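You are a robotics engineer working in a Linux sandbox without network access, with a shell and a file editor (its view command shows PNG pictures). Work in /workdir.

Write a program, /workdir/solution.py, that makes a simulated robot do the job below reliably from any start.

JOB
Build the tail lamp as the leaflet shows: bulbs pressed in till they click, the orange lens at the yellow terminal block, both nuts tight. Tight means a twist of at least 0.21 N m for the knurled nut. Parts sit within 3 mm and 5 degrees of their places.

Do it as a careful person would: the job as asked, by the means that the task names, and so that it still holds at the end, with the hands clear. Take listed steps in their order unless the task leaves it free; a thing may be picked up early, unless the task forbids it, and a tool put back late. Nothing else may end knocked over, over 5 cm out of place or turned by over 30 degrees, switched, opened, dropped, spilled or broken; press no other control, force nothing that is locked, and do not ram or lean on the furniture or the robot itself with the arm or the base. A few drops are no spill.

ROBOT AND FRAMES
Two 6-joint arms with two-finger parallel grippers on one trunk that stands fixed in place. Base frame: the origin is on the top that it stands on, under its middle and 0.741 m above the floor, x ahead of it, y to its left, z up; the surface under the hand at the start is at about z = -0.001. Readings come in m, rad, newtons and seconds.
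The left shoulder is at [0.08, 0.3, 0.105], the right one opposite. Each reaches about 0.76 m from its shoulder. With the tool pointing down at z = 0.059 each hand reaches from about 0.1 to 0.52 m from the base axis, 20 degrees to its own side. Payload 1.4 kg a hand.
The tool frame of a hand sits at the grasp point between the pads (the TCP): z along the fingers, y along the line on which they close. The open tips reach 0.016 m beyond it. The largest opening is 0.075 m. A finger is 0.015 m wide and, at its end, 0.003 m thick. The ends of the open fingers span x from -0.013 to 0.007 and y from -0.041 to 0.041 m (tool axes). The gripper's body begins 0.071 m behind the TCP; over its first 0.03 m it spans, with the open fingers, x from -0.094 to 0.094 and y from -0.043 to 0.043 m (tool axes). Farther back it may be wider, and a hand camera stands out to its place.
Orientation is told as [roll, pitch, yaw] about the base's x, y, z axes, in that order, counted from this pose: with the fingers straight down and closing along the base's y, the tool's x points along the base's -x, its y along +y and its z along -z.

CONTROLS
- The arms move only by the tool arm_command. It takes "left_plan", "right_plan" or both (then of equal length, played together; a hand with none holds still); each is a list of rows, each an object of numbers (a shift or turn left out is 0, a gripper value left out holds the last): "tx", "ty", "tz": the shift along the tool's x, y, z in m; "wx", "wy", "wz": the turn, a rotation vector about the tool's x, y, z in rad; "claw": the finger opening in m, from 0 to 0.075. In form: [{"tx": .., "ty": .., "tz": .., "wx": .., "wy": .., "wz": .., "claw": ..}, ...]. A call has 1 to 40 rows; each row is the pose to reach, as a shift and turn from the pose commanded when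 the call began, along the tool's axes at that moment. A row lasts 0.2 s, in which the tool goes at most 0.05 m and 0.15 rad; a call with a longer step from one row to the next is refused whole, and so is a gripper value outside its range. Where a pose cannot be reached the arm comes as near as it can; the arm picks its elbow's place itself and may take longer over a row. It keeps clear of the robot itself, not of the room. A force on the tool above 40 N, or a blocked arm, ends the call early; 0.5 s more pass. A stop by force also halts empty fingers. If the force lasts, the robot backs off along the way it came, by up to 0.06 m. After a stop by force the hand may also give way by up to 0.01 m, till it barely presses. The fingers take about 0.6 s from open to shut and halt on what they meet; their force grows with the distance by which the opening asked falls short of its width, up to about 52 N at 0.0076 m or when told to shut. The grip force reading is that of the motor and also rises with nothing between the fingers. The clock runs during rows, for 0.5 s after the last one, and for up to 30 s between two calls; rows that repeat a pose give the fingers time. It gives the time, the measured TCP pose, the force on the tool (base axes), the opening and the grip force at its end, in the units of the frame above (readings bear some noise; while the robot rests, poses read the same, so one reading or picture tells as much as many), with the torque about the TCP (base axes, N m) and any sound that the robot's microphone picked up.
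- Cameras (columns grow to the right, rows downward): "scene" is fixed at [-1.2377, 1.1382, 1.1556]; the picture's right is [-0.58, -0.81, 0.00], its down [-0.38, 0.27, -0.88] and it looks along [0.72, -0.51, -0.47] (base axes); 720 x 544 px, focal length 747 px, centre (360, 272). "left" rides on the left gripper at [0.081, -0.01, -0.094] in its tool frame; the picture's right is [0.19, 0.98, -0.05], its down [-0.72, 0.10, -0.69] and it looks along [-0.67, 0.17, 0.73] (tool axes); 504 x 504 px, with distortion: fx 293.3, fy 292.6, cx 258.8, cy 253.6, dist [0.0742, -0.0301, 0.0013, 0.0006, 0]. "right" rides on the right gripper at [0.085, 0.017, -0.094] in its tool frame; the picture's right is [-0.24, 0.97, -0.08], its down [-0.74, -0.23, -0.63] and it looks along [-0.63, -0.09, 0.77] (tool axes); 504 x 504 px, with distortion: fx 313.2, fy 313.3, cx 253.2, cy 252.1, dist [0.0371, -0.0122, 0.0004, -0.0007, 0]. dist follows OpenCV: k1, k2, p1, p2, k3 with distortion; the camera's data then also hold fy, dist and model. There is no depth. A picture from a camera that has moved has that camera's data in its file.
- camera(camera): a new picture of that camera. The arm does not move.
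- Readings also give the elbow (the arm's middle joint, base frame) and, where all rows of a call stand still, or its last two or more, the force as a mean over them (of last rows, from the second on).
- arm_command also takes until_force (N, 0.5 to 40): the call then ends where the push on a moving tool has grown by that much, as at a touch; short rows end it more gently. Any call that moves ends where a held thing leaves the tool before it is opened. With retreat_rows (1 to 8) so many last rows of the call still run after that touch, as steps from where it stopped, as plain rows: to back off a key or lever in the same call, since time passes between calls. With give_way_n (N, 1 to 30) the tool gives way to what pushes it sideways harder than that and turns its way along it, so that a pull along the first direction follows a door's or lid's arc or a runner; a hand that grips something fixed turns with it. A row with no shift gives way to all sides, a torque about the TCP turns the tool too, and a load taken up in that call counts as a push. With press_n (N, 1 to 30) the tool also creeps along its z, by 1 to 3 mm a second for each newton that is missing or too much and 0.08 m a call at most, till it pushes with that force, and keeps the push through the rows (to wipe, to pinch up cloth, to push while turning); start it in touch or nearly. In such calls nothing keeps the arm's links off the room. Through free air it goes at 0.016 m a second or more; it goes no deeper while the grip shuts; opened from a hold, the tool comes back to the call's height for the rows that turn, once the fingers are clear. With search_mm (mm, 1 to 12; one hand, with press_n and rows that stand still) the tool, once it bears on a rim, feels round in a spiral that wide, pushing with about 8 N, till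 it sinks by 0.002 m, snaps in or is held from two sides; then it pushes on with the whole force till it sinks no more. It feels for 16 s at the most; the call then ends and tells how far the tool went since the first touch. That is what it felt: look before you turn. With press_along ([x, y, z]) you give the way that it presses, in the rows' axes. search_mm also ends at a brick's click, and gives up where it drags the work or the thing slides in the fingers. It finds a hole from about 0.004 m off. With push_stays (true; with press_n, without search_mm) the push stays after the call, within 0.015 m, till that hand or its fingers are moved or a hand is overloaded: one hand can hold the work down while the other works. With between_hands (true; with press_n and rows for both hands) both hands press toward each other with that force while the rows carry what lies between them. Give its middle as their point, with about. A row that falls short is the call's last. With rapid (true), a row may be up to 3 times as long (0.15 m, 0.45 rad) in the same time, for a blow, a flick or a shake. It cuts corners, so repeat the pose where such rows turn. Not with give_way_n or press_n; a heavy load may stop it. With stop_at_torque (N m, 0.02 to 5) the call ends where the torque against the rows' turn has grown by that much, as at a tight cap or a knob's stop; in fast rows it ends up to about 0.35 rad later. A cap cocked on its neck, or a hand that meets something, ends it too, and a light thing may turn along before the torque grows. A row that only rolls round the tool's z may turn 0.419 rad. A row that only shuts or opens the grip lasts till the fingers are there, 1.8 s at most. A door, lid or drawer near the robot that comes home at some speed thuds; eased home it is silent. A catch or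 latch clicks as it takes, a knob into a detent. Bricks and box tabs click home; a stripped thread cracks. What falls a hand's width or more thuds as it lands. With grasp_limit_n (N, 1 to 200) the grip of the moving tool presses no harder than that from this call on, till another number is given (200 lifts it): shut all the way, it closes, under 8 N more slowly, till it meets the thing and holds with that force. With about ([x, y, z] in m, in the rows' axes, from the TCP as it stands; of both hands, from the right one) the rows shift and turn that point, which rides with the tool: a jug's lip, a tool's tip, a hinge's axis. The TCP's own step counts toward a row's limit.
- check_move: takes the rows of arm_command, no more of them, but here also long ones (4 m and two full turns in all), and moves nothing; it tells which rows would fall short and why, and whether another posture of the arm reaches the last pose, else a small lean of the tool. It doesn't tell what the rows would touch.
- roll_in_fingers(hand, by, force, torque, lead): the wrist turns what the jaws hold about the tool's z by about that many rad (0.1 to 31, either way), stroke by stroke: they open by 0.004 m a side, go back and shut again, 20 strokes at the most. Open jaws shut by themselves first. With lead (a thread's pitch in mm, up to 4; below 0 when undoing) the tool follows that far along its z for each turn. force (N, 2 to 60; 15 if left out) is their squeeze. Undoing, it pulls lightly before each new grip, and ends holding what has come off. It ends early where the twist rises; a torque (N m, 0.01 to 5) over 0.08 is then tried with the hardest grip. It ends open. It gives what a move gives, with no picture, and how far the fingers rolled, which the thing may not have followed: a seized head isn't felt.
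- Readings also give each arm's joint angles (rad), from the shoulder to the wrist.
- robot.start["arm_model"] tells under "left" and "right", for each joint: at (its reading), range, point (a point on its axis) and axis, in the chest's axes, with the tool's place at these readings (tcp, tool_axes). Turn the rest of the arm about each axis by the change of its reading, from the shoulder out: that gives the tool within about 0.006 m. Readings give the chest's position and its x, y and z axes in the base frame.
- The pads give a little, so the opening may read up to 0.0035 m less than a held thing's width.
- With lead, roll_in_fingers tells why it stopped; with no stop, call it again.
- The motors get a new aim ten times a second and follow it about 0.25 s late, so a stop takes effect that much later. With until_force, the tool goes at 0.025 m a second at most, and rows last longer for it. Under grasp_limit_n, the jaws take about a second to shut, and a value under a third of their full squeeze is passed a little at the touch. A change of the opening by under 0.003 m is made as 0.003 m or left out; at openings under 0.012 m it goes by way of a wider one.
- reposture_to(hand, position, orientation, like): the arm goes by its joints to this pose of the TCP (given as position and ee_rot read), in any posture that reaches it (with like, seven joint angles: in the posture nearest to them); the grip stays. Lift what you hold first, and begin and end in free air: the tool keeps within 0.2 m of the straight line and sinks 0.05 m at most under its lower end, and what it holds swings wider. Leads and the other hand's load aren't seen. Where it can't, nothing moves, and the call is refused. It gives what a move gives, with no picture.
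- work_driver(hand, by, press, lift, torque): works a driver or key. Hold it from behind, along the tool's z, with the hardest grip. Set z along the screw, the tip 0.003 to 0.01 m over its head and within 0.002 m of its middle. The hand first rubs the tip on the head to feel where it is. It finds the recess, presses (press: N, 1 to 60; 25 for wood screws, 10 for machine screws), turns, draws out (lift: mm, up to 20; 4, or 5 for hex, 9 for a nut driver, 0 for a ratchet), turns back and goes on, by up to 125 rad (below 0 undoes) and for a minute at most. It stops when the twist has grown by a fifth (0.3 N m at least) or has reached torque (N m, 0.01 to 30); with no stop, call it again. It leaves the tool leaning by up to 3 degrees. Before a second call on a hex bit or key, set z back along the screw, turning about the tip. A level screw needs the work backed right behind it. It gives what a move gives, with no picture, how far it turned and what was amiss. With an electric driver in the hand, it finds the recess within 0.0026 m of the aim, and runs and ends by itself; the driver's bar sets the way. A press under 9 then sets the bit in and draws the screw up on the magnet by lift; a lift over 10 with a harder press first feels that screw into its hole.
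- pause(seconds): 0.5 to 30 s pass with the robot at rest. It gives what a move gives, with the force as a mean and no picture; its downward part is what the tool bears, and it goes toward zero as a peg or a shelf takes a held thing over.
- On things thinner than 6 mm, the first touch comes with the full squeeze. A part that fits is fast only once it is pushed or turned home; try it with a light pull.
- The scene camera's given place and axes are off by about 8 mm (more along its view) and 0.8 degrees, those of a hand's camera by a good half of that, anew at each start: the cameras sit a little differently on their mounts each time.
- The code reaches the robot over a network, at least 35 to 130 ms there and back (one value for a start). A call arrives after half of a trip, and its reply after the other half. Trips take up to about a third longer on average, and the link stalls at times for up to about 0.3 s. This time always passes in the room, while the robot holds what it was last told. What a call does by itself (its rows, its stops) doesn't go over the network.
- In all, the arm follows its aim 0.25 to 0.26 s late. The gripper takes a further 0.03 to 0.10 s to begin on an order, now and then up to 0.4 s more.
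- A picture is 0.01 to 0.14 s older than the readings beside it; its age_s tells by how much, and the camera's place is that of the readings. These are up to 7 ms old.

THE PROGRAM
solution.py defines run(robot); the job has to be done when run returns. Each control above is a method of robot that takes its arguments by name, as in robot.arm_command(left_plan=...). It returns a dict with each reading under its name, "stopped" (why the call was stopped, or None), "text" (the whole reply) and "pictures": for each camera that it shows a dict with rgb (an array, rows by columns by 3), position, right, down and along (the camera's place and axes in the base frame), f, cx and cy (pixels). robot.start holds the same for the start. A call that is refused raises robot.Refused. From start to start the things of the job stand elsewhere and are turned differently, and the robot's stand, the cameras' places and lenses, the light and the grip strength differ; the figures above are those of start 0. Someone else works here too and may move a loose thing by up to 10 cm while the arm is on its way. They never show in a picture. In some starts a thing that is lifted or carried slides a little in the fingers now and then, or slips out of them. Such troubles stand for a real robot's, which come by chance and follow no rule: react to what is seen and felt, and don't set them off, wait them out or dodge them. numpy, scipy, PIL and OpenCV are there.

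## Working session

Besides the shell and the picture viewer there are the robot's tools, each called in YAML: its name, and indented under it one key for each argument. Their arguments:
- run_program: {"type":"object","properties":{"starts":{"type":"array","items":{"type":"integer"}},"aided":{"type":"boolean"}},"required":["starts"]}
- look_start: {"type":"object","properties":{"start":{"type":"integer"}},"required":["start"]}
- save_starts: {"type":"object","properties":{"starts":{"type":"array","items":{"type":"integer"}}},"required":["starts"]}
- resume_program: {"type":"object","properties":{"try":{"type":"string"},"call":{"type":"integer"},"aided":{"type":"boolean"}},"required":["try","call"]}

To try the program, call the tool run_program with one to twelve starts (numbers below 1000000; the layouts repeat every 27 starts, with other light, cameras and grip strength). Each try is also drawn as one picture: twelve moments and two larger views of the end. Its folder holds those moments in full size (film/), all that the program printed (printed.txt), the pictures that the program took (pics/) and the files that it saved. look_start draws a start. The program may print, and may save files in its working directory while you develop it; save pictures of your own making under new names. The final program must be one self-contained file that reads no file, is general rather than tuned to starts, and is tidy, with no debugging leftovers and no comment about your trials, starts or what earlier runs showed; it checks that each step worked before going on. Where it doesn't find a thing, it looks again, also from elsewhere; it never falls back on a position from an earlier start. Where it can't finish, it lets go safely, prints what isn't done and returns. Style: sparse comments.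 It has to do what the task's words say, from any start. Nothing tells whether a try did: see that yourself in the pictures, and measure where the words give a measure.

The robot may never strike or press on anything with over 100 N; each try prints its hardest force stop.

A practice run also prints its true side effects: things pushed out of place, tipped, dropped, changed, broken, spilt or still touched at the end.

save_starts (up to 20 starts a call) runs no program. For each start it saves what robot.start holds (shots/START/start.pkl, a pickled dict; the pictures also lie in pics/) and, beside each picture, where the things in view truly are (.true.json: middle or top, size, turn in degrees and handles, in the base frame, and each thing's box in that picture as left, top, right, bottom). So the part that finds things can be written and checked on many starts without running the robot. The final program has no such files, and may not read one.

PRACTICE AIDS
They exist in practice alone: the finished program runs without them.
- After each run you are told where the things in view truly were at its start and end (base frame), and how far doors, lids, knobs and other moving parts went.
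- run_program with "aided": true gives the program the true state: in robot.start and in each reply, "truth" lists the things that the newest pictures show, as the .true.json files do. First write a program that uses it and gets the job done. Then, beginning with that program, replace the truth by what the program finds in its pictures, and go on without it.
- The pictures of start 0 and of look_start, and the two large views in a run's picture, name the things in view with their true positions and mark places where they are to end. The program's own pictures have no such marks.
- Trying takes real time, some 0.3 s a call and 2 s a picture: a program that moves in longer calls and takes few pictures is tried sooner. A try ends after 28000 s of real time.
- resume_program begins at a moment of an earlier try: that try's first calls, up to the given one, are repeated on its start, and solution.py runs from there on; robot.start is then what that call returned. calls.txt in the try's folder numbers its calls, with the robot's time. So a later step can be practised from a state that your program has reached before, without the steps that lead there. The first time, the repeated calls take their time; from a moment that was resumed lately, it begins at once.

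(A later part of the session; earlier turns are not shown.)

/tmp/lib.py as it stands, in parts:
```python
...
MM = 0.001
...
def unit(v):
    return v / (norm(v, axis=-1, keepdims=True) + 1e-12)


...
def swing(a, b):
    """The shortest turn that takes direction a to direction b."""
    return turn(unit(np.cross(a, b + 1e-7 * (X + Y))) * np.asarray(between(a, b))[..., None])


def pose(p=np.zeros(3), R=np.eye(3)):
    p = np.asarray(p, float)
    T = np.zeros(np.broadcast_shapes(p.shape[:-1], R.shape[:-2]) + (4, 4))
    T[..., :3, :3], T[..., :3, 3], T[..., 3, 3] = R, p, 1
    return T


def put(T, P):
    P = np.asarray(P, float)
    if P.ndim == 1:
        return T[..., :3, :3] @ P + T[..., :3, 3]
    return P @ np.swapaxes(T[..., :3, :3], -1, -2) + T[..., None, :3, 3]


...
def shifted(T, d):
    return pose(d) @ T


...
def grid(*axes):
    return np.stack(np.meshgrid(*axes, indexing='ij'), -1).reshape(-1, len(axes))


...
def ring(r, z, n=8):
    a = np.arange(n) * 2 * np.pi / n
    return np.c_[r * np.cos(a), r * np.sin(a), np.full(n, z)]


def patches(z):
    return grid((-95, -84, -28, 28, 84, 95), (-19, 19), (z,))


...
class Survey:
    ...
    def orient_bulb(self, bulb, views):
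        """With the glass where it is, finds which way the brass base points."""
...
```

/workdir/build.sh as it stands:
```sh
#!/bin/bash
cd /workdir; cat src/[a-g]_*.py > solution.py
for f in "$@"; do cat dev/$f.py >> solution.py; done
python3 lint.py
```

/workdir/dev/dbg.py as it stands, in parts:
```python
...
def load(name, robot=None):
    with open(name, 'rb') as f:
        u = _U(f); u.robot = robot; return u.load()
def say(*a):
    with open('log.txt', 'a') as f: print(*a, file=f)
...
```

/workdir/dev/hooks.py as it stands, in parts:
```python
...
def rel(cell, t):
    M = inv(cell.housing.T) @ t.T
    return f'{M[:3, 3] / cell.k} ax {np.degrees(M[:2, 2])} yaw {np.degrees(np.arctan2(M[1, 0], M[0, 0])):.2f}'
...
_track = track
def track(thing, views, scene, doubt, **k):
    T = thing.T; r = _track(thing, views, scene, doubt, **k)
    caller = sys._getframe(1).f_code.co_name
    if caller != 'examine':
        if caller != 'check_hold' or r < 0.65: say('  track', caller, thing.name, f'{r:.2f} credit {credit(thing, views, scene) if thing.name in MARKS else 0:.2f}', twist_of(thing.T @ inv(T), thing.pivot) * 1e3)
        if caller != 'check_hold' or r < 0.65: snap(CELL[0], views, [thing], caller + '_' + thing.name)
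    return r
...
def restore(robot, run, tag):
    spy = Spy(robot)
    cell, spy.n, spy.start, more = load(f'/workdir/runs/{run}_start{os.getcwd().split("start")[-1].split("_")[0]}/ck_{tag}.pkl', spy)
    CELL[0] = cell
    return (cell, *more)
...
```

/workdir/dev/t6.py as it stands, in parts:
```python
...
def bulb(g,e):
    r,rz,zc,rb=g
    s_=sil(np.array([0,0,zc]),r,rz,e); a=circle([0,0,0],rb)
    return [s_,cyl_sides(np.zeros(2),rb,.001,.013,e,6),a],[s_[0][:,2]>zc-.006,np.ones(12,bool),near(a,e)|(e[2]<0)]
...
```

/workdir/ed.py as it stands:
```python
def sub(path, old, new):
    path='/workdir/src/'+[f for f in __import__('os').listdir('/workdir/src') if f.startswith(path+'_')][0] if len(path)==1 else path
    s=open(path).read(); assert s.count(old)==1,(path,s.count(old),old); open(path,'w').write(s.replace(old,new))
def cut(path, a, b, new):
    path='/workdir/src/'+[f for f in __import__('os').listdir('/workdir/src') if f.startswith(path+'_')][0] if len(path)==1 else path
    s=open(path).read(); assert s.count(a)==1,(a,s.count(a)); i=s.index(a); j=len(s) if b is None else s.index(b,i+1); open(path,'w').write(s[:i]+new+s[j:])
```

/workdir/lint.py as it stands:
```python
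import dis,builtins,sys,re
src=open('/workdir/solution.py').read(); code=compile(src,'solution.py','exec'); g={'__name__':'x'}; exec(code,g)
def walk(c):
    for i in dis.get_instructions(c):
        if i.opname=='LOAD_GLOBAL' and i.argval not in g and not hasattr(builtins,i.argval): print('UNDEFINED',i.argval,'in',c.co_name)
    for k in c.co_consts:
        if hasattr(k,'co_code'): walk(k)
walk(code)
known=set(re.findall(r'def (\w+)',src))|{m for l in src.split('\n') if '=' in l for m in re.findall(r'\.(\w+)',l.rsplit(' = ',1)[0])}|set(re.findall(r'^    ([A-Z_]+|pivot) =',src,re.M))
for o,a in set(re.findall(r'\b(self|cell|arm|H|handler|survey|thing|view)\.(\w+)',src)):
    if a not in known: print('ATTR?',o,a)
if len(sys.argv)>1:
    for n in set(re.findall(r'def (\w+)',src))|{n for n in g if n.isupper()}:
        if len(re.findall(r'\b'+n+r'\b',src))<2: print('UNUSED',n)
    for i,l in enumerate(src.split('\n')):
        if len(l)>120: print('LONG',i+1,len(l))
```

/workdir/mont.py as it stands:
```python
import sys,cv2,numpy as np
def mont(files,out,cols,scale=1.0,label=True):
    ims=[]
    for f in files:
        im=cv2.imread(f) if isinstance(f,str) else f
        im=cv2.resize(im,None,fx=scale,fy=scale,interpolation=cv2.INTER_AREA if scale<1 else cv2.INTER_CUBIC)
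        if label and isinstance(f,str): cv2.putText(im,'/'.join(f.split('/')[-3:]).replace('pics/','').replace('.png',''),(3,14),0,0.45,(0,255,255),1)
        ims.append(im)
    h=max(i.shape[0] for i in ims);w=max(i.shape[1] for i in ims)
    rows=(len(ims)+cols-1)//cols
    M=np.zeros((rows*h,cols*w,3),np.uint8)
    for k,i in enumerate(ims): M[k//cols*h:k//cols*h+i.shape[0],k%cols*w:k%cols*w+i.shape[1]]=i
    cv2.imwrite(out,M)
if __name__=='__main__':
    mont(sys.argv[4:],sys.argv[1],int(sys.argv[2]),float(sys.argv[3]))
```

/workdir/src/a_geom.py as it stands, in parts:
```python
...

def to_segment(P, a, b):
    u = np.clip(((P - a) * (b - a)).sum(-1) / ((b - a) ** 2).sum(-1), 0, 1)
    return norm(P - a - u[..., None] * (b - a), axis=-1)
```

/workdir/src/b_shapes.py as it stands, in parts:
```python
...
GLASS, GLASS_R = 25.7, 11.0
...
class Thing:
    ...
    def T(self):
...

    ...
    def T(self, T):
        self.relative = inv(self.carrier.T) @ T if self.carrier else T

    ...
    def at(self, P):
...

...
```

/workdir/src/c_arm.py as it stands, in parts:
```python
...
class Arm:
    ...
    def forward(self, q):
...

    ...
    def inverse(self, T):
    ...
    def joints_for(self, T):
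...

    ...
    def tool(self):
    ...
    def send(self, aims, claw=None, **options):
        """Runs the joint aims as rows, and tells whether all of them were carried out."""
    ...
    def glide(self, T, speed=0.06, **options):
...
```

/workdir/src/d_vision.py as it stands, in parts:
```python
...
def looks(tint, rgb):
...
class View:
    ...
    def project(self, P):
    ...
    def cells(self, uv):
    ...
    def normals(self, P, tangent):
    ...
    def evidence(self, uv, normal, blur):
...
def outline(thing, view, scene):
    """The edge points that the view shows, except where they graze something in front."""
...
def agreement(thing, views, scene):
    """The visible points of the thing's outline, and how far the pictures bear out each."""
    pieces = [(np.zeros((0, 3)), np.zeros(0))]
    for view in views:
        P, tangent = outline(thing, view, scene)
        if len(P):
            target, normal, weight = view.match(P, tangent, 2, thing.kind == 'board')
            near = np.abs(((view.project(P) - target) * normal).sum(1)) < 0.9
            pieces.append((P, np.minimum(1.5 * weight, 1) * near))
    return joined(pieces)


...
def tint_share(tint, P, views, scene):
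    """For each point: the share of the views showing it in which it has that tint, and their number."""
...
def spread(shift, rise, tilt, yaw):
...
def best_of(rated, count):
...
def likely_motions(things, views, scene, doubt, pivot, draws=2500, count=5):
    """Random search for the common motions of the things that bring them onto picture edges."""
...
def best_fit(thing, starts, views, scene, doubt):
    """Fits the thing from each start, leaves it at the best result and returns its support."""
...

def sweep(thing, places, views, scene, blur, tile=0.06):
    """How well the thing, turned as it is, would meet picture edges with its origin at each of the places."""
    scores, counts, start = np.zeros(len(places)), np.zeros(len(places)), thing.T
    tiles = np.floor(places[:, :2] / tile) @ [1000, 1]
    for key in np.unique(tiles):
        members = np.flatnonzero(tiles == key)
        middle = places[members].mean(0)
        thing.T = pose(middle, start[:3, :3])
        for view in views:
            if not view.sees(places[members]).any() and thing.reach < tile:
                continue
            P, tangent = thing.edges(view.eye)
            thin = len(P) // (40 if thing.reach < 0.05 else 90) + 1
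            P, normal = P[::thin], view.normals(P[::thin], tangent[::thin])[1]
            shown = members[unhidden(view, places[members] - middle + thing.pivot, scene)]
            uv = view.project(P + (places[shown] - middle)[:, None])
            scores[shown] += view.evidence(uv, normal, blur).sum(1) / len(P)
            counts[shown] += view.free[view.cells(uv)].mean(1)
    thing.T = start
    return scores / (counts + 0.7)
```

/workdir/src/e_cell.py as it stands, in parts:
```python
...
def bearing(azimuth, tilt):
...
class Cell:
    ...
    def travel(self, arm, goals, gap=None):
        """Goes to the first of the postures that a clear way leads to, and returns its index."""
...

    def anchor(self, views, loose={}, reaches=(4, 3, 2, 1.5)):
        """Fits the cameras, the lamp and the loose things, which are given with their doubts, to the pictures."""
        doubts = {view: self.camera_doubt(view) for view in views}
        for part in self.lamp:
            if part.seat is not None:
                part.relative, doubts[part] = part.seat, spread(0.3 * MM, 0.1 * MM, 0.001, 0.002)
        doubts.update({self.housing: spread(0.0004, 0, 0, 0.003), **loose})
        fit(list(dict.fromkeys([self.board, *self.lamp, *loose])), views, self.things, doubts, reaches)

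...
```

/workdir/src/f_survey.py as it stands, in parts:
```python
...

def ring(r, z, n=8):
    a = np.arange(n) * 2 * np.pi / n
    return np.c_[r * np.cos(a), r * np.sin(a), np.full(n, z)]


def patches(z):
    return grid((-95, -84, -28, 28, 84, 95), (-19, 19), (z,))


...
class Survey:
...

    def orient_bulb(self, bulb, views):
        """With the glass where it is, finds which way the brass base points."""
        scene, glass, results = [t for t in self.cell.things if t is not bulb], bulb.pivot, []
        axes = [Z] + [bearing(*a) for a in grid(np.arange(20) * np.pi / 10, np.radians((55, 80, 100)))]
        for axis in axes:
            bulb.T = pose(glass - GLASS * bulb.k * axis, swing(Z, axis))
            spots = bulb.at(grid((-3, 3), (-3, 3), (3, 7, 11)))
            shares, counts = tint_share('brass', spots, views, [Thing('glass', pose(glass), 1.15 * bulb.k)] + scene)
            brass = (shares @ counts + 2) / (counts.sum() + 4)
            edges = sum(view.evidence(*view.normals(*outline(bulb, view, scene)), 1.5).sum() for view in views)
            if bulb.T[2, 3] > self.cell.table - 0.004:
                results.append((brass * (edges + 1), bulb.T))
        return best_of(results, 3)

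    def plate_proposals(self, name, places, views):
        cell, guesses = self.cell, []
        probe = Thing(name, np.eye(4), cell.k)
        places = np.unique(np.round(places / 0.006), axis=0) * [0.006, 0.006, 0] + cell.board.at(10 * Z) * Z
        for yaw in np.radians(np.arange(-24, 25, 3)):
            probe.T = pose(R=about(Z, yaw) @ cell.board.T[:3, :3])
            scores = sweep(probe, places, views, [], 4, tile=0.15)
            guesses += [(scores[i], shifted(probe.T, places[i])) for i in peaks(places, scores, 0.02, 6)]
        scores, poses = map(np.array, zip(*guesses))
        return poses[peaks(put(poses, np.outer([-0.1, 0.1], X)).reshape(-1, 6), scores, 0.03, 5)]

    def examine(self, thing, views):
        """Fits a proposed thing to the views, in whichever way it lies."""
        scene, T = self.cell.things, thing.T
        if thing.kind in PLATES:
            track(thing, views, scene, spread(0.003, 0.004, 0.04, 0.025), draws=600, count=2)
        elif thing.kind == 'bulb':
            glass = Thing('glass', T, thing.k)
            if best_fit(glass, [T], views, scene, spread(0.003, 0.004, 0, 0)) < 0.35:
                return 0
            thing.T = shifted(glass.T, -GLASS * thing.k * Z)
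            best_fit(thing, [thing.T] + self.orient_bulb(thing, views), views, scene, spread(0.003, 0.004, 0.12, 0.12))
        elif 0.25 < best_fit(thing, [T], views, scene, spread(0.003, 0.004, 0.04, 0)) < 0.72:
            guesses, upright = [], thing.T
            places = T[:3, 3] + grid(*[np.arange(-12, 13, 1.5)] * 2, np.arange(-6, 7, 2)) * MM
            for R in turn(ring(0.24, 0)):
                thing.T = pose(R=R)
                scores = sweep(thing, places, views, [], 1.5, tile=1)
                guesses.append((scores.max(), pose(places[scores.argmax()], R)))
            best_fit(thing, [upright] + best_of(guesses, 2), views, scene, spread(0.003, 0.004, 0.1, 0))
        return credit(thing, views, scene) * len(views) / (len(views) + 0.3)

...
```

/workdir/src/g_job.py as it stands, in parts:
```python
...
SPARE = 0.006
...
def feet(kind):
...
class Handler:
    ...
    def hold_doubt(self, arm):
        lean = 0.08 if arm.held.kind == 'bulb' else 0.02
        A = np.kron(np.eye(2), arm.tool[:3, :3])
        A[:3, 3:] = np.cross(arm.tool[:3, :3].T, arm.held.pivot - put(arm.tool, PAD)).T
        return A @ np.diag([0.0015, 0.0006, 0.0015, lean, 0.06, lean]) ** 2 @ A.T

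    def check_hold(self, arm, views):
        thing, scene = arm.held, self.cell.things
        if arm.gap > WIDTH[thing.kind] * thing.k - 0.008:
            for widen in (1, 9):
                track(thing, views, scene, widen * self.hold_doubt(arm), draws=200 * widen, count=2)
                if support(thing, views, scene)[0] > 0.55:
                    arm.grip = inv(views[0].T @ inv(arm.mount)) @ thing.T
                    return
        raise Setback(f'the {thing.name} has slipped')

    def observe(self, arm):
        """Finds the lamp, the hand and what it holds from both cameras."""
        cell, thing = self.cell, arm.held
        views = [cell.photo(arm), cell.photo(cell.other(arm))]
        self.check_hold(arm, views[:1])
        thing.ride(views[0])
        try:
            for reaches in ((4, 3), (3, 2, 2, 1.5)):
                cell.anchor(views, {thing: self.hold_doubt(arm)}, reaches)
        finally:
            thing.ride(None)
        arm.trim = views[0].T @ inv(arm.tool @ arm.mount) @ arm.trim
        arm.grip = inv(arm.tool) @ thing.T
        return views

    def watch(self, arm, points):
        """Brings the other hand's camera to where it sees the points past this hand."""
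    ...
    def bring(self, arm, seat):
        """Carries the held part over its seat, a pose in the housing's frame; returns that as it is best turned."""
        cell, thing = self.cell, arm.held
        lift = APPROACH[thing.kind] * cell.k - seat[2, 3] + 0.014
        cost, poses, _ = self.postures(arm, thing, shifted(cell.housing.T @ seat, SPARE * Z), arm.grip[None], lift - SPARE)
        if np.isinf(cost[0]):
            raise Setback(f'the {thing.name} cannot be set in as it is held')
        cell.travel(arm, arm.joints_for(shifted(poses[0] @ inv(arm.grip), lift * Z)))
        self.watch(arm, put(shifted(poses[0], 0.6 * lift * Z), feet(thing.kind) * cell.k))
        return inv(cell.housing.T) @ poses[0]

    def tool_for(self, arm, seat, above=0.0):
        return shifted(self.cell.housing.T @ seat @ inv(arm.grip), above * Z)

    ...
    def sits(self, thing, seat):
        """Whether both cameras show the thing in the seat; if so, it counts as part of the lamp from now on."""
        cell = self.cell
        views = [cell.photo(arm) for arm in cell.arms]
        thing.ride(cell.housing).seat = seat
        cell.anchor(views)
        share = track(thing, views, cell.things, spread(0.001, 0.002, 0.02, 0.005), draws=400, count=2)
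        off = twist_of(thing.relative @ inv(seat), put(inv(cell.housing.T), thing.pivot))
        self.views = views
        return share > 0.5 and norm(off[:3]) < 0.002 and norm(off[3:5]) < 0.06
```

run_program:
  starts: [0,5,12]

```text
start 0: the program ran to its end; ended at 148 s after 100 calls; force stops 0; side effects: tl reflector was dropped, not set down; picture: runs/024_start0/film.png
truly, at the start (base frame, m): lamp housing middle [0.231, 0.126, 0.036], turned -94.0 degrees; reflector plate middle [0.201, -0.305, 0.018], turned -94.0 degrees; cork gasket middle [0.28, -0.315, 0.019], turned 88.0 degrees; lamp bezel middle [0.356, -0.3, 0.017], turned 86.0 degrees; orange lens middle [0.421, 0.2, 0.022], turned 96.0 degrees; red lens middle [0.33, 0.12, 0.022], turned -94.0 degrees; white lens middle [0.358, 0.045, 0.022], turned 167.0 degrees; push-in bulb middle [0.263, 0.311, 0.026], turned -37.0 degrees; push-in bulb middle [0.32, 0.307, 0.026], turned -68.0 degrees; push-in bulb middle [0.424, 0.324, 0.018], turned 144.0 degrees; knurled nut middle [0.298, 0.392, 0.016], turned 63.0 degrees; knurled nut middle [0.426, 0.388, 0.016], turned 52.0 degrees; lamp board middle [0.311, 0.193, 0.008], turned -94.0 degrees; plate board middle [0.274, -0.311, 0.008], turned -94.0 degrees; tail lamp leaflet middle [0.594, 0.015, 0.132], turned -94.0 degrees
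truly, at the end (base frame, m): lamp housing middle [0.231, 0.126, 0.036], turned -94.0 degrees; reflector plate middle [0.243, -0.266, 0.023], turned -61.0 degrees; cork gasket middle [0.279, -0.315, 0.021], turned 87.0 degrees; lamp bezel middle [0.356, -0.3, 0.017], turned 86.0 degrees; orange lens middle [0.421, 0.2, 0.022], turned 96.0 degrees; red lens middle [0.33, 0.12, 0.022], turned -94.0 degrees; white lens middle [0.358, 0.045, 0.022], turned 167.0 degrees; push-in bulb middle [0.263, 0.311, 0.026], turned -37.0 degrees; push-in bulb middle [0.32, 0.307, 0.026], turned -68.0 degrees; push-in bulb middle [0.424, 0.324, 0.018], turned 144.0 degrees; knurled nut middle [0.298, 0.392, 0.016], turned 63.0 degrees; knurled nut middle [0.426, 0.388, 0.016], turned 52.0 degrees; plate board middle [0.274, -0.311, 0.008], turned -94.0 degrees; lamp board middle [0.311, 0.193, 0.008], turned -94.0 degrees; tail lamp leaflet middle [0.594, 0.015, 0.132], turned -94.0 degrees

start 5: the program ran to its end; ended at 225 s after 166 calls; force stops 0; side effects: the hand isn't clear of tl bulb0; picture: runs/024_start5/film.png
truly, at the start (base frame, m): lamp housing middle [0.282, 0.136, 0.035], turned -95.0 degrees; reflector plate middle [0.244, -0.298, 0.019], turned -95.0 degrees; cork gasket middle [0.318, -0.302, 0.02], turned 87.0 degrees; lamp bezel middle [0.392, -0.312, 0.018], turned 85.0 degrees; red lens middle [0.477, 0.256, 0.022], turned -10.0 degrees; white lens middle [0.396, 0.111, 0.022], turned 103.0 degrees; push-in bulb middle [0.317, 0.313, 0.026], turned 53.0 degrees; push-in bulb middle [0.35, 0.325, 0.018], turned -150.0 degrees; push-in bulb middle [0.548, 0.349, 0.01], turned -128.0 degrees; knurled nut middle [0.322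, 0.423, 0.009], turned 39.0 degrees; knurled nut middle [0.436, 0.388, 0.016], turned -129.0 degrees; plate board middle [0.313, -0.304, 0.008], turned -95.0 degrees; lamp board middle [0.361, 0.199, 0.008], turned -95.0 degrees; tail lamp leaflet middle [0.631, -0.063, 0.133], turned -96.0 degrees
truly, at the end (base frame, m): lamp housing middle [0.283, 0.136, 0.035], turned -95.0 degrees; reflector plate middle [0.29, 0.135, 0.034], turned -95.0 degrees; cork gasket middle [0.318, -0.302, 0.02], turned 87.0 degrees; lamp bezel middle [0.392, -0.312, 0.018], turned 85.0 degrees; orange lens middle [0.389, 0.03, 0.022], turned 130.0 degrees; red lens middle [0.478, 0.256, 0.022], turned -10.0 degrees; white lens middle [0.396, 0.111, 0.022], turned 103.0 degrees; push-in bulb middle [0.289, 0.193, 0.044], turned 31.0 degrees; push-in bulb middle [0.35, 0.325, 0.018], turned -150.0 degrees; push-in bulb middle [0.548, 0.349, 0.01], turned -128.0 degrees; knurled nut middle [0.322, 0.423, 0.009], turned 39.0 degrees; knurled nut middle [0.436, 0.388, 0.016], turned -129.0 degrees; lamp board middle [0.361, 0.198, 0.008], turned -95.0 degrees; plate board middle [0.313, -0.304, 0.008], turned -95.0 degrees; tail lamp leaflet middle [0.631, -0.063, 0.133], turned -96.0 degrees

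start 12: the program ran to its end; ended at 342 s after 267 calls; force stops 0; side effects: tl bulb1 is still touched; tl bulb1 does not stay where it was left; picture: runs/024_start12/film.png
truly, at the start (base frame, m): lamp housing middle [0.251, 0.252, 0.029], turned -86.0 degrees; reflector plate middle [0.276, -0.179, 0.012], turned -86.0 degrees; cork gasket middle [0.36, -0.172, 0.013], turned 95.0 degrees; lamp bezel middle [0.442, -0.169, 0.01], turned 94.0 degrees; orange lens middle [0.392, 0.339, 0.015], turned -142.0 degrees; red lens middle [0.366, 0.238, 0.015], turned 126.0 degrees; white lens middle [0.382, 0.159, 0.015], turned 158.0 degrees; push-in bulb middle [0.327, 0.404, 0.011], turned 24.0 degrees; push-in bulb middle [0.437, 0.44, 0.011], turned 122.0 degrees; lamp board middle [0.323, 0.33, 0.001], turned -86.0 degrees; plate board middle [0.354, -0.174, 0.001], turned -86.0 degrees; tail lamp leaflet middle [0.619, 0.156, 0.124], turned -84.0 degrees; pickup board middle [0.354, 0.093, -0.245], turned -85.0 degrees
truly, at the end (base frame, m): lamp housing middle [0.251, 0.252, 0.029], turned -86.0 degrees; reflector plate middle [0.26, 0.253, 0.027], turned -86.0 degrees; cork gasket middle [0.36, -0.172, 0.013], turned 95.0 degrees; lamp bezel middle [0.442, -0.169, 0.01], turned 94.0 degrees; orange lens middle [0.392, 0.339, 0.015], turned -142.0 degrees; red lens middle [0.366, 0.238, 0.015], turned 126.0 degrees; white lens middle [0.382, 0.159, 0.015], turned 158.0 degrees; push-in bulb middle [0.256, 0.311, 0.032], turned 165.0 degrees; push-in bulb middle [0.255, 0.25, 0.049], turned -124.0 degrees; push-in bulb middle [0.434, 0.439, 0.01], turned 176.0 degrees; knurled nut middle [0.267, 0.512, 0.009], turned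 117.0 degrees; knurled nut middle [0.342, 0.497, 0.009], turned -96.0 degrees; lamp board middle [0.323, 0.33, 0.001], turned -86.0 degrees; tail lamp leaflet middle [0.619, 0.156, 0.124], turned -84.0 degrees; pickup board middle [0.354, 0.093, -0.245], turned -85.0 degrees; plate board middle [0.354, -0.174, 0.001], turned -86.0 degrees
```

```bash
cd /workdir && cat > lg <<'E'
#!/bin/bash
# lg RUN START [tail] [width]
grep -v "CHECKPOINT\|^    \|^  File\|^\['hous\|^Traceback" /workdir/runs/$1_start$2/log.txt | grep -v "settle.* in [012] " | sed "s/  */ /g; s/, 'stopped in.*//" | tail -n ${3:-30} | cut -c1-${4:-200}
E
chmod +x lg; ./lg 024 0; echo; ./lg 024 5; echo; ./lg 024 12 45 215; python3 - <<'E'
import pickle
for n,name,k,r in pickle.load(open(f'runs/024_start0/calls.pkl','rb'))[-3:]: print(n,len(k['right_plan']),r['time_s'],r['right_position'],r['right_finger_gap'],r['right_grip_force'])
E
```

```text
PART reflector [0. 0. 1.]
 track grasp reflector 0.94 credit 0.98 [-1.12 0.05 -0.19 1.32 -0.77 -1.94]
100 arm_command {'stopped': 'stopped in row 9 (right hand): the held thing left the tool; the commanded pose is now the measured one'
<run_path>.Setback: the right arm was stopped on its way


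PART reflector [ 0. -0. 1.]
 track grasp reflector 0.95 credit 0.98 [ 1.14 -0.12 0.57 -9.76 -9.15 3.45]
103 observe reflector [ 1.85 -0.1 67.95] ax [-0.99 0.01] yaw 179.94 sup [ 0.82 187. 0.97 118. 0.17 2. 0.84 51. ] trim [ 0.27 -0.27 -0.35 0.19 3.61 -1.36] grip [-19.46 -0.36 18.48] [ 0.73 14.88 -0.26] 
107 observe reflector [ 0.78 -0.67 36.98] ax [ 0.17 -0.03] yaw -179.94 sup [ 0.92 173. 0.9 100. 0.76 17. 0.63 36. ] trim [ 0.19 0.06 -0.81 -0.21 3.98 -0.12] grip [-19.32 -0.4 18.2 ] [ 0.66 14.49 -0.22
110 observe reflector [ 0.71 -0.47 30.19] ax [0.11 0.01] yaw -179.98 sup [ 0.92 174. 0.84 101. 0.8 61. 0.63 39. ] trim [ 0.76 -0.11 -0.58 1.78 4.2 -2.15] grip [-19.44 -0.34 18.28] [ 0.6 14.5 -0.26] H 
 track sits reflector 0.82 credit 0.86 [ 0.06 -0.93 -5.89 0.67 -8.46 -4.88]
115 SITS False reflector [ 0.78 -0.37 25.06] ax [ 0.08 -0.48] yaw 179.85
PART bulb [ 0. -0.02 1. ]
 track grasp bulb 0.88 credit 0.88 [ -1.51 -0.22 2. 4.54 -36.11 -8.36]
133 observe bulb [-55.65 -1.75 56.27] ax [-0.58 -0.01] yaw 78.31 sup [ 0.8 40. 0.5 34. 0.59 63. 0.63 50. ] trim [0.27 0.19 0.14 1.27 3.55 1.92] grip [-1.47 -0.32 41.7 ] [ 0.82 5.68 -9.3 ] H [290.32 13
137 observe bulb [-57.71 -5.52 23.85] ax [3.57 8.32] yaw 71.97 sup [ 0.66 25. 0.32 15. 0.81 50. 0.76 37. ] trim [-0.03 -0.77 -0. 1.46 2.14 -1.08] grip [ 2.95 -0.55 40.06] [ 0.62 14.65 -2.91] H [290.95
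142 observe bulb [-55.98 -0.8 25.96] ax [-0.19 4.22] yaw 76.02 sup [ 0.79 29. 0.49 17. 0.86 48. 0.8 36. ] trim [ 0.15 -0.97 0.13 -0.86 2.27 1.27] grip [ 4.34 -1. 40.4 ] [ 1.99 19.46 -1.16] H [291.04 1
147 observe bulb [-54.89 0.02 25.93] ax [ 0.26 -0.02] yaw 78.43 sup [ 0.82 30. 0.35 15. 0.9 47. 0.87 36. ] trim [ 0.35 -1.08 0.07 -0.3 3.32 2.42] grip [ 4.78 -0.86 39.94] [ 1.43 19.89 -1.91] H [291.05
152 observe bulb [-56.69 -3.22 21.3 ] ax [2.06 2.1 ] yaw 77.90 sup [ 0.79 25. 0.42 11. 0.82 47. 0.8 36. ] trim [ 0.49 -1.69 -0.28 -0.99 3.88 0.45] grip [ 5.48 -0.31 39.87] [ 0.06 22.32 -1.82] H [291.5
CLICK False
 track sits bulb 0.56 credit 0.56 [ -0.61 0.41 -8. -3.64 -30.35 -6.31]
164 SITS False bulb [-56.22 -0.05 10.63] ax [-0.05 -1.75] yaw 77.42
PART bulb [ 0.86 -0.43 0.27]
SETBACK there is no way to grip the bulb
SETBACK there is no way to grip the bulb
SETBACK there is no way to grip the bulb
AttributeError: 'NoneType' object has no attribute 'kind'


PART reflector [ 0.01 -0. 1. ]
 track grasp reflector 0.93 credit 0.91 [ 0.55 -0.33 -1.77 -13.36 -11.2 -1.61]
106 observe reflector [ 5.94 -0.21 63.15] ax [-2.19 0.22] yaw -179.94 sup [ 0.84 210. 0.96 197. 0.63 16. 0.82 53. ] trim [-0.13 0.15 0.62 1.34 -0.92 1.44] grip [-51.9 -0.03 39.86] [ 0.49 24.62 -0.26] H [250.61 251.8
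110 observe reflector [ 1.8 0.27 56.27] ax [ 0.16 -0.51] yaw 179.79 sup [ 0.81 209. 0.97 196. 0.58 15. 0.77 36. ] trim [ 0.44 -0.49 0.18 0.13 0.17 -1.31] grip [-51.65 -0.02 40.29] [ 0.43 25.17 -0.22] H [250.64 251.8
115 observe reflector [ 0.68 -0.48 37.39] ax [-0.09 -0.04] yaw -179.86 sup [ 0.86 196. 0.92 180. 0.42 62. 0.86 55. ] trim [-1.03 0.18 -0.46 2.7 1.86 1.03] grip [-51.77 0.06 40.18] [ 0.61 24.86 -0.29] H [250.29 251.6
118 observe reflector [ 0.58 -0.27 28.12] ax [-0.18 0.07] yaw 179.64 sup [ 0.84 197. 0.92 172. 0.69 82. 0.87 62. ] trim [ 0.01 0.05 -0.09 2.76 1.11 0.27] grip [-51.72 0.05 39.99] [ 0.52 24.89 -0.2 ] H [250.61 251.77
 track sits reflector 0.89 credit 0.81 [ 0.05 -0.84 -5.98 1.12 -5.3 -7.74]
123 SITS False reflector [ 0.69 -0.46 24.99] ax [ 0.03 -0.31] yaw 179.52
PART bulb [ 0.02 -0.01 1. ]
 track grasp bulb 0.90 credit 0.90 [-0.31 -0.04 0.82 -9.8 42.07 -0.21]
141 observe bulb [-54.33 0.1 54.6 ] ax [-1.04 0.17] yaw 90.11 sup [ 0.8 37. 0.65 27. 0.81 61. 0.67 48. ] trim [-0.65 -0.33 -0.2 -0.73 3.21 -1.64] grip [-0.44 -1.21 38.42] [2.06 0.66 7.95] H [250.61 251.85]
145 observe bulb [-54.33 -3.19 25.53] ax [-5. 3.51] yaw 106.62 sup [ 0.78 23. 0.67 10. 0.69 59. 0.59 35. ] trim [-1.22 0.03 0.49 -0.07 5.98 -0.33] grip [ 1.47 -2.88 38.45] [ 5.93 5.14 -2.01] H [250.63 251.88]
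150 observe bulb [-56.38 -2.34 24.95] ax [1.94 5.33] yaw 84.92 sup [ 0.81 22. 0.57 9. 0.8 60. 0.55 37. ] trim [-0.34 0.64 0.43 1.33 3.89 1.24] grip [ 3.59 -1.86 38.49] [ 4.67 9.94 10.03] H [250.96 251.74]
155 observe bulb [-53.89 -0.44 24.81] ax [-1.39 -1.09] yaw 96.44 sup [ 0.81 23. 0.62 9. 0.82 59. 0.74 30. ] trim [-0.46 0.26 0.19 -0.68 2.41 0.96] grip [ 3.68 -2.59 37.93] [ 6.15 9.21 10.04] H [250.64 251.95]
160 observe bulb [-54.4 -0.4 24.5] ax [-1.95 -1.65] yaw 96.81 sup [ 0.81 23. 0.62 9. 0.81 59. 0.83 30. ] trim [-0.26 0.11 0.01 0.02 2.59 -0.9 ] grip [ 3.09 -3.63 38.06] [8.27 8.11 9.56] H [250.58 252.08]
165 observe bulb [-56.32 0.62 28.26] ax [ 1.42 -1.92] yaw 96.69 sup [ 0.81 23. 0.61 10. 0.86 56. 0.72 34. ] trim [-0.48 0.53 0.03 -0.23 1.57 2.34] grip [ 2.4 -3.19 37.98] [7.14 6.35 9.71] H [250.54 252.13]
170 observe bulb [-56.79 -2.82 25.25] ax [2.91 7.47] yaw 89.87 sup [ 0.81 23. 0.7 10. 0.83 58. 0.73 34. ] trim [-0.61 0.35 -0.01 -0.9 2.49 1.61] grip [ 5.3 -0.76 37.76] [ 3.53 13.16 17.2 ] H [250.56 252.16]
175 observe bulb [-52.77 3.3 28.94] ax [-6.15 -9.04] yaw 103.20 sup [ 0.76 25. 0.65 13. 0.74 57. 0.73 31. ] trim [-0.15 -0.18 0.33 -0.6 1.85 -3.54] grip [ 3.09 -5.14 37.22] [11.33 6.92 9.86] H [250.6 252.22]
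180 observe bulb [-59.48 1.03 28.6 ] ax [ 7.07 -1.22] yaw 100.55 sup [ 0.73 27. 0.61 10. 0.84 55. 0.73 37. ] trim [-0.94 -0.24 0.66 -0.99 3.81 -1.3 ] grip [ 1.33 -2.14 38.24] [4.5 4.45 5.89] H [250.63 252.41]
185 observe bulb [-55.64 1.32 25.43] ax [-1.43 -0.57] yaw 96.20 sup [ 0.81 23. 0.64 10. 0.88 61. 0.78 37. ] trim [-0.59 -0.14 0.22 -0.76 3.24 -1.71] grip [ 1.44 -2.83 38.08] [6.05 4.52 6.36] H [250.6 252.22]
190 observe bulb [-56.29 1.24 25.06] ax [ 0.67 -3.1 ] yaw 96.66 sup [ 0.81 22. 0.54 9. 0.86 61. 0.72 37. ] trim [-0.85 0.12 -0. -0.37 3.06 0.28] grip [-0.05 -2.71 38.14] [5.64 1.37 6.37] H [250.57 252.18]
195 observe bulb [-57.12 0.18 25.17] ax [ 2.46 -0.77] yaw 96.58 sup [ 0.78 23. 0.64 10. 0.87 59. 0.61 37. ] trim [-1.25 0.2 0.22 0.03 3.34 0.46] grip [-0.31 -1.86 37.99] [3.66 0.16 6.45] H [250.53 252.05]
 track check_hold bulb 0.65 credit 0.14 [ -0.01 -0.32 -0.4 191.37 -39.25 -14.94]
200 observe bulb [-58.36 2.23 15.19] ax [ 8.52 -5.02] yaw 94.94 sup [ 0.67 11. 0.17 2. 0.84 59. 0.72 36. ] trim [-1.11 0.05 -0.38 -1.18 3.79 1.21] grip [-3.58 1.55 38.47] [-4.18 -6.22 7.67] H [250.53 252.07]
203 arm_command {'heard': 'snap'}
CLICK True
 track sits bulb 0.82 credit 0.82 [ -0.2 -0.2 -4.5 -33. 0.57 6.09]
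209 SITS False bulb [-55.16 -0.16 14.04] ax [-1.89 0.14] yaw 97.09
PART bulb [-0.9 -0.4 0.19]
 track grasp bulb 0.74 credit 0.56 [ -0.96 2.87 0.02 -5.35 38.48 -28.67]
228 observe bulb [-1.14 2.88 55.32] ax [ 0.78 -4.22] yaw -69.88 sup [ 0.74 19. 0.41 23. 0.45 61. 0.78 44. ] trim [ 0.01 0.96 0.5 3.5 -0.25 2.59] grip [-9.87 4.19 35.28] [-10.49 -26.84 9.7 ] H [250.22 253.06]
 track check_hold bulb 0.61 credit 0.46 [ 0.24 0.19 0.58 0.6 -13.25 2.26]
232 observe bulb [ 0.23 8.58 27.35] ax [ 0.57 -4.64] yaw -62.86 sup [ 0.61 19. 0.25 5. 0.42 51. 0.87 41. ] trim [ 0.68 1.5 1.69 4.87 -2.72 2.94] grip [-8.12 4.7 34.46] [-11.6 -25.19 9.01] H [250.07 253.3 ]
237 observe bulb [ 0.33 8.67 25.76] ax [ 0.57 -1.63] yaw -63.89 sup [ 0.65 19. 0. 1. 0.26 51. 0.85 37. ] trim [ 0.67 1.62 2.2 8.32 -2.48 0.44] grip [-9.26 4.79 35.16] [-11.59 -26.3 9.9 ] H [250. 253.66]
242 observe bulb [-0.61 8.07 26.53] ax [ 2.71 -0.94] yaw -63.19 sup [ 0.7 19. 0.09 2. 0.33 10. 0.5 6. ] trim [ 0.91 1.44 3.63 11.23 -4.67 -1.03] grip [-10.21 3.36 36.01] [ -9.36 -27.32 10.2 ] H [249.5 253.9]
247 observe bulb [-1.18 7.3 24.59] ax [ 1.56 -1.19] yaw -63.25 sup [ 0.65 19. 0. 0. 0.78 50. 0.67 41. ] trim [ 0.18 1.51 2.89 15.78 -1.28 -6.14] grip [-11.75 2.74 36.78] [ -8.18 -28.66 10.62] H [249.27 253.66]
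 track check_hold bulb 0.64 credit 0.54 [ 0.17 -0.26 -0.98 39.48 -97.9 94.39]
252 observe bulb [-2.88 8.56 23.85] ax [ 5.1 -4.49] yaw -57.44 sup [ 0.71 20. 0. 0. 0.2 32. 0.77 41. ] trim [ 0.14 1.97 3.05 16.49 -2.5 -3.31] grip [-11.03 1.84 39.07] [ -4.46 -24.85 5.8 ] H [249.29 253.51]
 track check_hold bulb 0.62 credit 0.50 [ 0.63 -0.1 0.96 -107.32 -153.33 -3.8 ]
257 observe bulb [ 0.43 12.65 25.87] ax [ -4.61 -13.45] yaw -60.65 sup [ 0.58 20. 0.29 3. 0.1 54. 0.37 41. ] trim [ 0.25 1.81 3.9 20.47 -4.63 -7.69] grip [-7.66 7.35 39.2 ] [-14.48 -18.3 2.26] H [249.96 253.31]
262 observe bulb [-0.91 2.63 30.87] ax [ 2.76 -8.26] yaw -61.05 sup [ 0.79 20. 0.38 4. 0.5 22. 0.7 40. ] trim [-0.09 1.79 3.66 16.6 -6.92 -7. ] grip [-5.82 7.51 38.51] [-15.4 -11.47 -0.93] H [251.02 252.85]
267 observe bulb [-0.82 3.7 27.78] ax [ 3.8 -7.3] yaw -58.97 sup [ 0.85 23. 0.11 5. 0.43 68. 0.53 36. ] trim [-0.58 1.42 3.02 13.75 -6.37 -7.55] grip [-3.06 7.34 40.21] [-14.8 -4.34 -5.33] H [250.91 252.53]
<run_path>.Setback: a pose is out of reach

96 2 142.2 [0.2029, -0.3023, 0.0335] 0.0574 30.9
97 8 144.4 [0.2017, -0.302, 0.0709] 0.0574 31.2
100 34 147.6 [0.2645, -0.2395, 0.1218] 0.0224 0.0
```

```bash
cd /workdir && python3 mont.py v/a.jpg 1 0.7 runs/024_start12/o0155_obs_bulb.jpg runs/024_start12/o0228_obs_bulb.jpg runs/024_start12/o0232_obs_bulb.jpg; ls runs/024_start12/*grasp_bulb*; grep CHECKP runs/024_start{5,12}/log.txt
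```

```text
runs/024_start12/o0128_grasp_bulb.jpg
runs/024_start12/o0216_grasp_bulb.jpg
runs/024_start5/log.txt:CHECKPOINT survey 87
runs/024_start5/log.txt:CHECKPOINT reflector0_over 101
runs/024_start5/log.txt:CHECKPOINT reflector0 115
runs/024_start5/log.txt:CHECKPOINT bulb-56_over 131
runs/024_start5/log.txt:CHECKPOINT bulb-56 164
runs/024_start12/log.txt:CHECKPOINT survey 88
runs/024_start12/log.txt:CHECKPOINT reflector0_over 104
runs/024_start12/log.txt:CHECKPOINT reflector0 123
runs/024_start12/log.txt:CHECKPOINT bulb-56_over 139
runs/024_start12/log.txt:CHECKPOINT bulb-56 209
runs/024_start12/log.txt:CHECKPOINT bulb0_over 226
```

View /workdir/v/a.jpg

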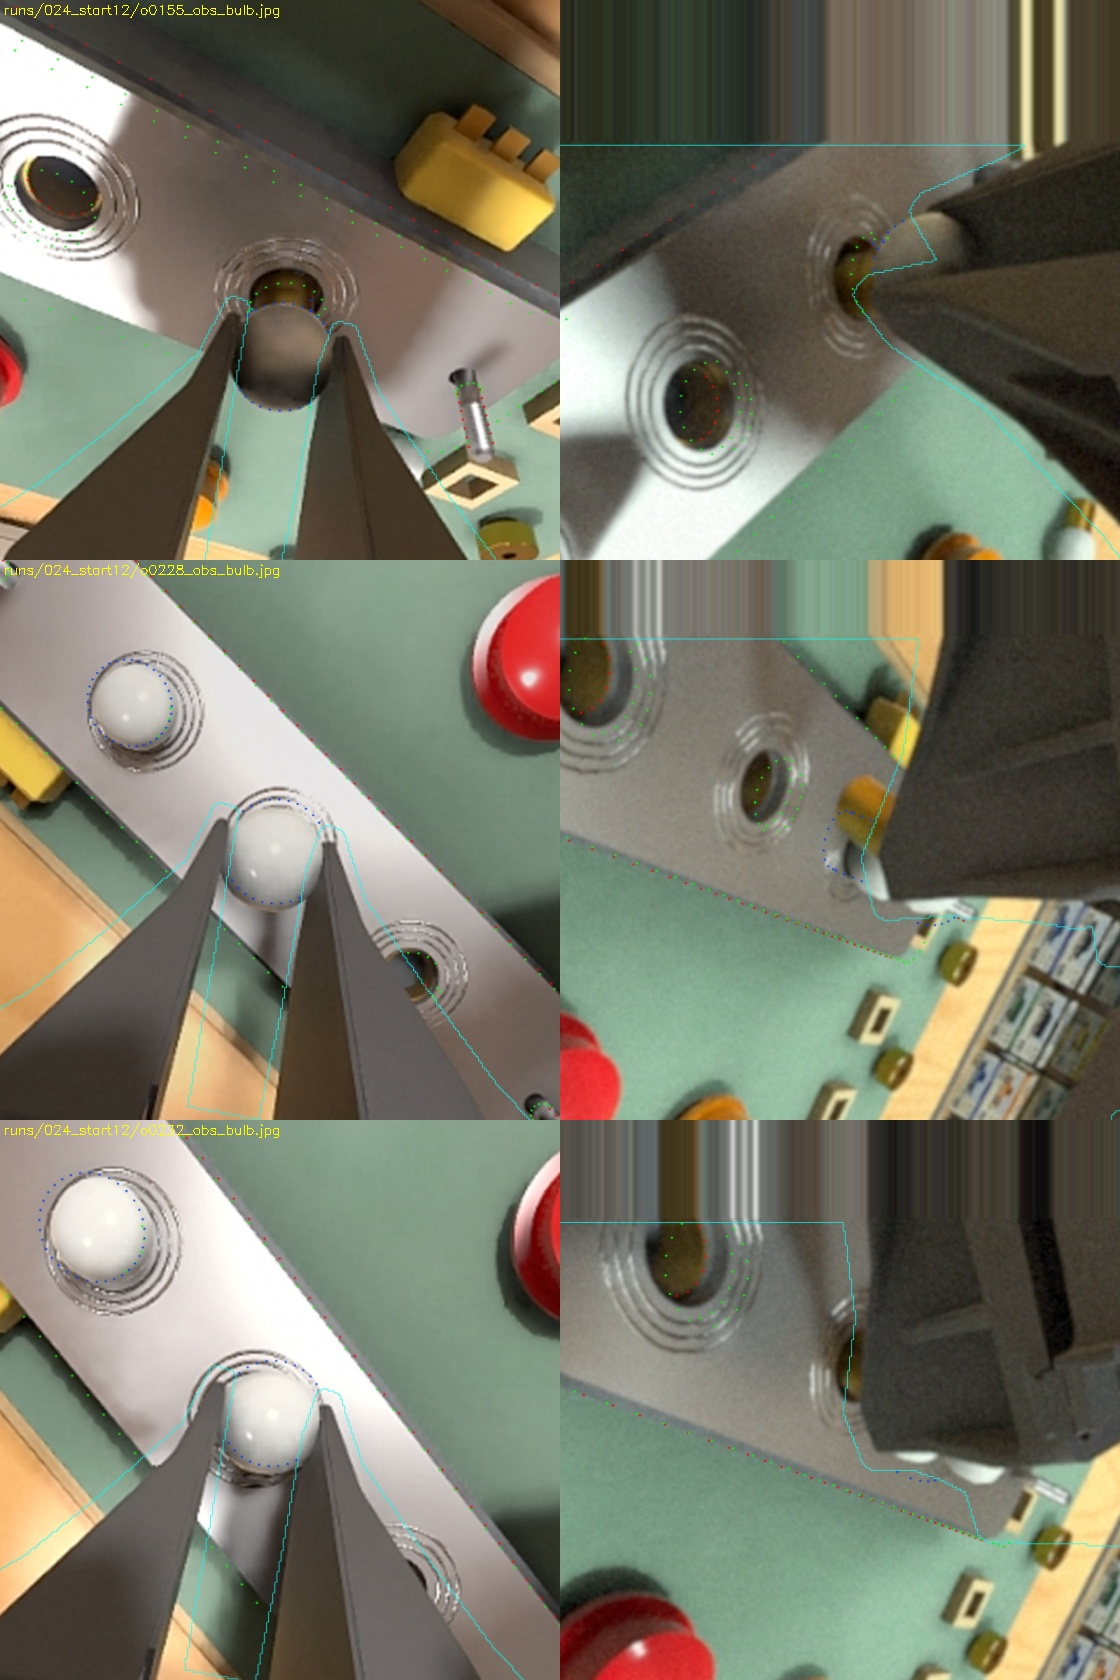

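```bash
cd /workdir
python3 - <<'E'
from ed import *
cut('g',"        cell.travel(arm, arm.joints_for(shifted(poses[0] @ inv(arm.grip), lift * Z)))","    def tool_for","""        goal = shifted(poses[0], -SPARE * Z)
        cell.travel(arm, arm.joints_for(shifted(goal @ inv(arm.grip), lift * Z)))
        self.watch(arm, put(shifted(goal, 0.6 * lift * Z), np.vstack([feet(thing.kind), ring(35, 0, 4)]) * cell.k))
        return inv(cell.housing.T) @ goal

""")
sub('d',"""            pieces.append((P, np.minimum(1.5 * weight, 1) * near))
""","""            if thing.kind == 'bulb':
                local = thing.local(P)
                within = view.cells(view.project(thing.at(local * [0.65, 0.65, 0.7] + 2 * Z)))
                near &= looks('brass', view.image[within]) | (local[:, 2] > 16)
            pieces.append((P, np.minimum(1.5 * weight, 1) * near))
""")
cut('d',"def track(","def sweep(",'''def orient_bulb(bulb, axes, views, scene):
    """With the glass where it is: the likeliest poses among those with these axes, by the look of the brass base."""
    scene, start, glass, results = [other for other in scene if other is not bulb], bulb.T, bulb.pivot, []
    for axis in axes:
        bulb.T = pose(glass - GLASS * bulb.k * axis, swing(start[:3, 2], axis) @ start[:3, :3])
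        spots = bulb.at(grid((-3, 3), (-3, 3), (3, 7, 11)))
        shares, counts = tint_share('brass', spots, views, [Thing('glass', pose(glass), 1.15 * bulb.k)] + scene)
        edges = sum(view.evidence(*view.normals(*outline(bulb, view, scene)), 1.5).sum() for view in views)
        results.append(((shares @ counts + 2) / (counts.sum() + 4) * (edges + 1), bulb.T))
    bulb.T = start
    return best_of(results, 3)


def track(thing, views, scene, doubt, **search):
    others = [other for other in scene if other is not thing]
    motions = likely_motions([thing], views, others, doubt, thing.pivot, **search)
    share = best_fit(thing, [thing.T] + [M @ thing.T for M in motions], views, scene, doubt)
    if thing.kind != 'bulb':
        return share
    axes = unit(np.vstack([ring(0.2 * i, 1, 6 * i) for i in (1, 2, 3)])) @ thing.T[:3, :3].T
    return best_fit(thing, [thing.T] + orient_bulb(thing, axes, views, scene), views, scene, doubt)


''')
cut('f',"def ring(","def patches(","")
sub('a',"def to_segment(",'''def ring(r, z, n=8):
    a = np.arange(n) * 2 * np.pi / n
    return np.c_[r * np.cos(a), r * np.sin(a), np.full(n, z)]


def to_segment(''')
cut('f',"    def orient_bulb(","    def plate_proposals","")
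sub('f',"""            best_fit(thing, [thing.T] + self.orient_bulb(thing, views), views, scene, spread(0.003, 0.004, 0.12, 0.12))
""","""            axes = unit(np.vstack([Z] + [ring(1, z, 20) for z in (0.7, 0.18, -0.18)]))
            axes = axes[glass.T[2, 3] - GLASS * thing.k * axes[:, 2] > self.cell.table - 0.004]
            starts = [thing.T] + orient_bulb(thing, axes, views, scene)
            best_fit(thing, starts, views, scene, spread(0.003, 0.004, 0.12, 0.12))
""")
sub('g',"""            for widen in (1, 9):
""","""            tool = views[0].T @ inv(arm.mount)
            thing.T = shifted(thing.T, -put(inv(tool), thing.pivot)[1] * tool[:3, 1])
            for widen in (1, 9):
""")
sub('g',"inv(views[0].T @ inv(arm.mount)) @ thing.T","inv(tool) @ thing.T")
sub('g',"""            for reaches in ((4, 3), (3, 2, 2, 1.5)):
                cell.anchor(views, {thing: self.hold_doubt(arm)}, reaches)
""","""            cell.anchor(views)
            if thing.kind == 'bulb':
                track(thing, views, cell.things, self.hold_doubt(arm), draws=200, count=1)
            cell.anchor(views, {thing: self.hold_doubt(arm)})
""")
sub('e','def anchor(self, views, loose={}, reaches=(4, 3, 2, 1.5)):','def anchor(self, views, loose={}):')
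sub('e','views, self.things, doubts, reaches)','views, self.things, doubts, (4, 3, 2, 1.5))')
sub('g',"np.diag([0.0015, 0.0006, 0.0015,","np.diag([0.0012, 0.0004, 0.0012,")
E
cat > dev/r_p4.py <<'E'
def wiggle(arm, radius, n=24):
    i = np.arange(1, n + 1); r = radius * np.interp(i, (0, 2, n - 6, n - 2, n), (0, 0.4, 1, 1, 0)); a = i * 2 * np.pi / 7
    arm.send(arm.inverse(pose(r[:, None] * np.c_[np.cos(a), np.sin(a), 0 * a]) @ arm.forward(arm.aim)))
def run(robot):
    cell, seat = restore(robot, '024', 'bulb-56_over'); H = Handler(cell); arm = cell.left; k = cell.k; robot = cell.robot
    t = arm.held; seat = shifted(seat, -SPARE * Z)
    for p in cell.lamp:
        if p.seat is not None: p.relative = p.seat = shifted(p.seat, -SPARE * Z)
    seat = H.bring(arm, seat); rim = 25 * k - seat[2, 3]
    try:
      for i, (d, r) in enumerate([(6, 4), (6, 8), (10, 6), (10, 10)] * 3):
        off = pose(bearing(i * 2.4, np.pi / 2) * 0.0015)
        H.observe(arm)
        arm.glide(off @ H.tool_for(arm, seat, rim + .007), 0.03)
        arm.glide(off @ H.tool_for(arm, seat, rim - d * MM), 0.02, free=False)
        H.observe(arm); say('TRIAL', d, r, '   ->', rel(cell, t), arm.force)
        wiggle(arm, r * MM)
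        H.observe(arm); say('TRIAL   wig ->', rel(cell, t), cell.housing.T[:2, 3] * 1e3, np.degrees(arm.grip[:2, 2]), put(inv(arm.tool), t.pivot) * 1e3)
        arm.glide(shifted(arm.tool, .02 * Z), 0.03)
    except Exception: say(traceback.format_exc())
E
./build.sh dbg hooks r_p4
```

```text
(no output)
```

resume_program:
  try: "024_start12"
  call: 139

```text
start 12: the simulator could not run this start; take another
```

```bash
cd /workdir && grep "TRIAL\|Error\|Setback\|heard\|stopped" runs/025_start12/log.txt | sed 's/  */ /g' | cut -c1-170
```

```text
TRIAL 6 4 -> [-59.51 0.08 18.38] ax [6.74 0.68] yaw 139.26 [ 0.3 -0.3 1. ]
TRIAL wig -> [-66.85 -2.18 16.96] ax [21.56 4.53] yaw 128.19 [250.61 251.68] [ 14.11 -17.18] [-0.55 -0.37 11.47]
TRIAL 6 8 -> [-46.08 -4.12 20.44] ax [-25.56 8.32] yaw 131.10 [0.2 0.4 1. ]
TRIAL wig -> [-46.62 -4.74 19.07] ax [-26.27 11.01] yaw 130.72 [250.56 251.79] [-28.11 -0.13] [-1.84 0.07 12.91]
TRIAL 10 6 -> [-52.96 0.6 24.85] ax [-3.18 0.82] yaw 145.48 [ 1.3 0.5 11. ]
TRIAL wig -> [-53.09 0.58 24.58] ax [-4.02 0.98] yaw 144.67 [250.44 251.56] [-3.23 -0.34] [-1.19 -0.27 12.35]
TRIAL 10 10 -> [-60.79 -1.26 15.22] ax [7.37 3.72] yaw 146.78 [ 0.6 0. -0.1]
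TRIAL wig -> [-65.62 -5.9 15.86] ax [17.51 13.49] yaw 145.52 [250.5 251.72] [ 15.19 -17.07] [-1.41 -0.19 12.68]
```

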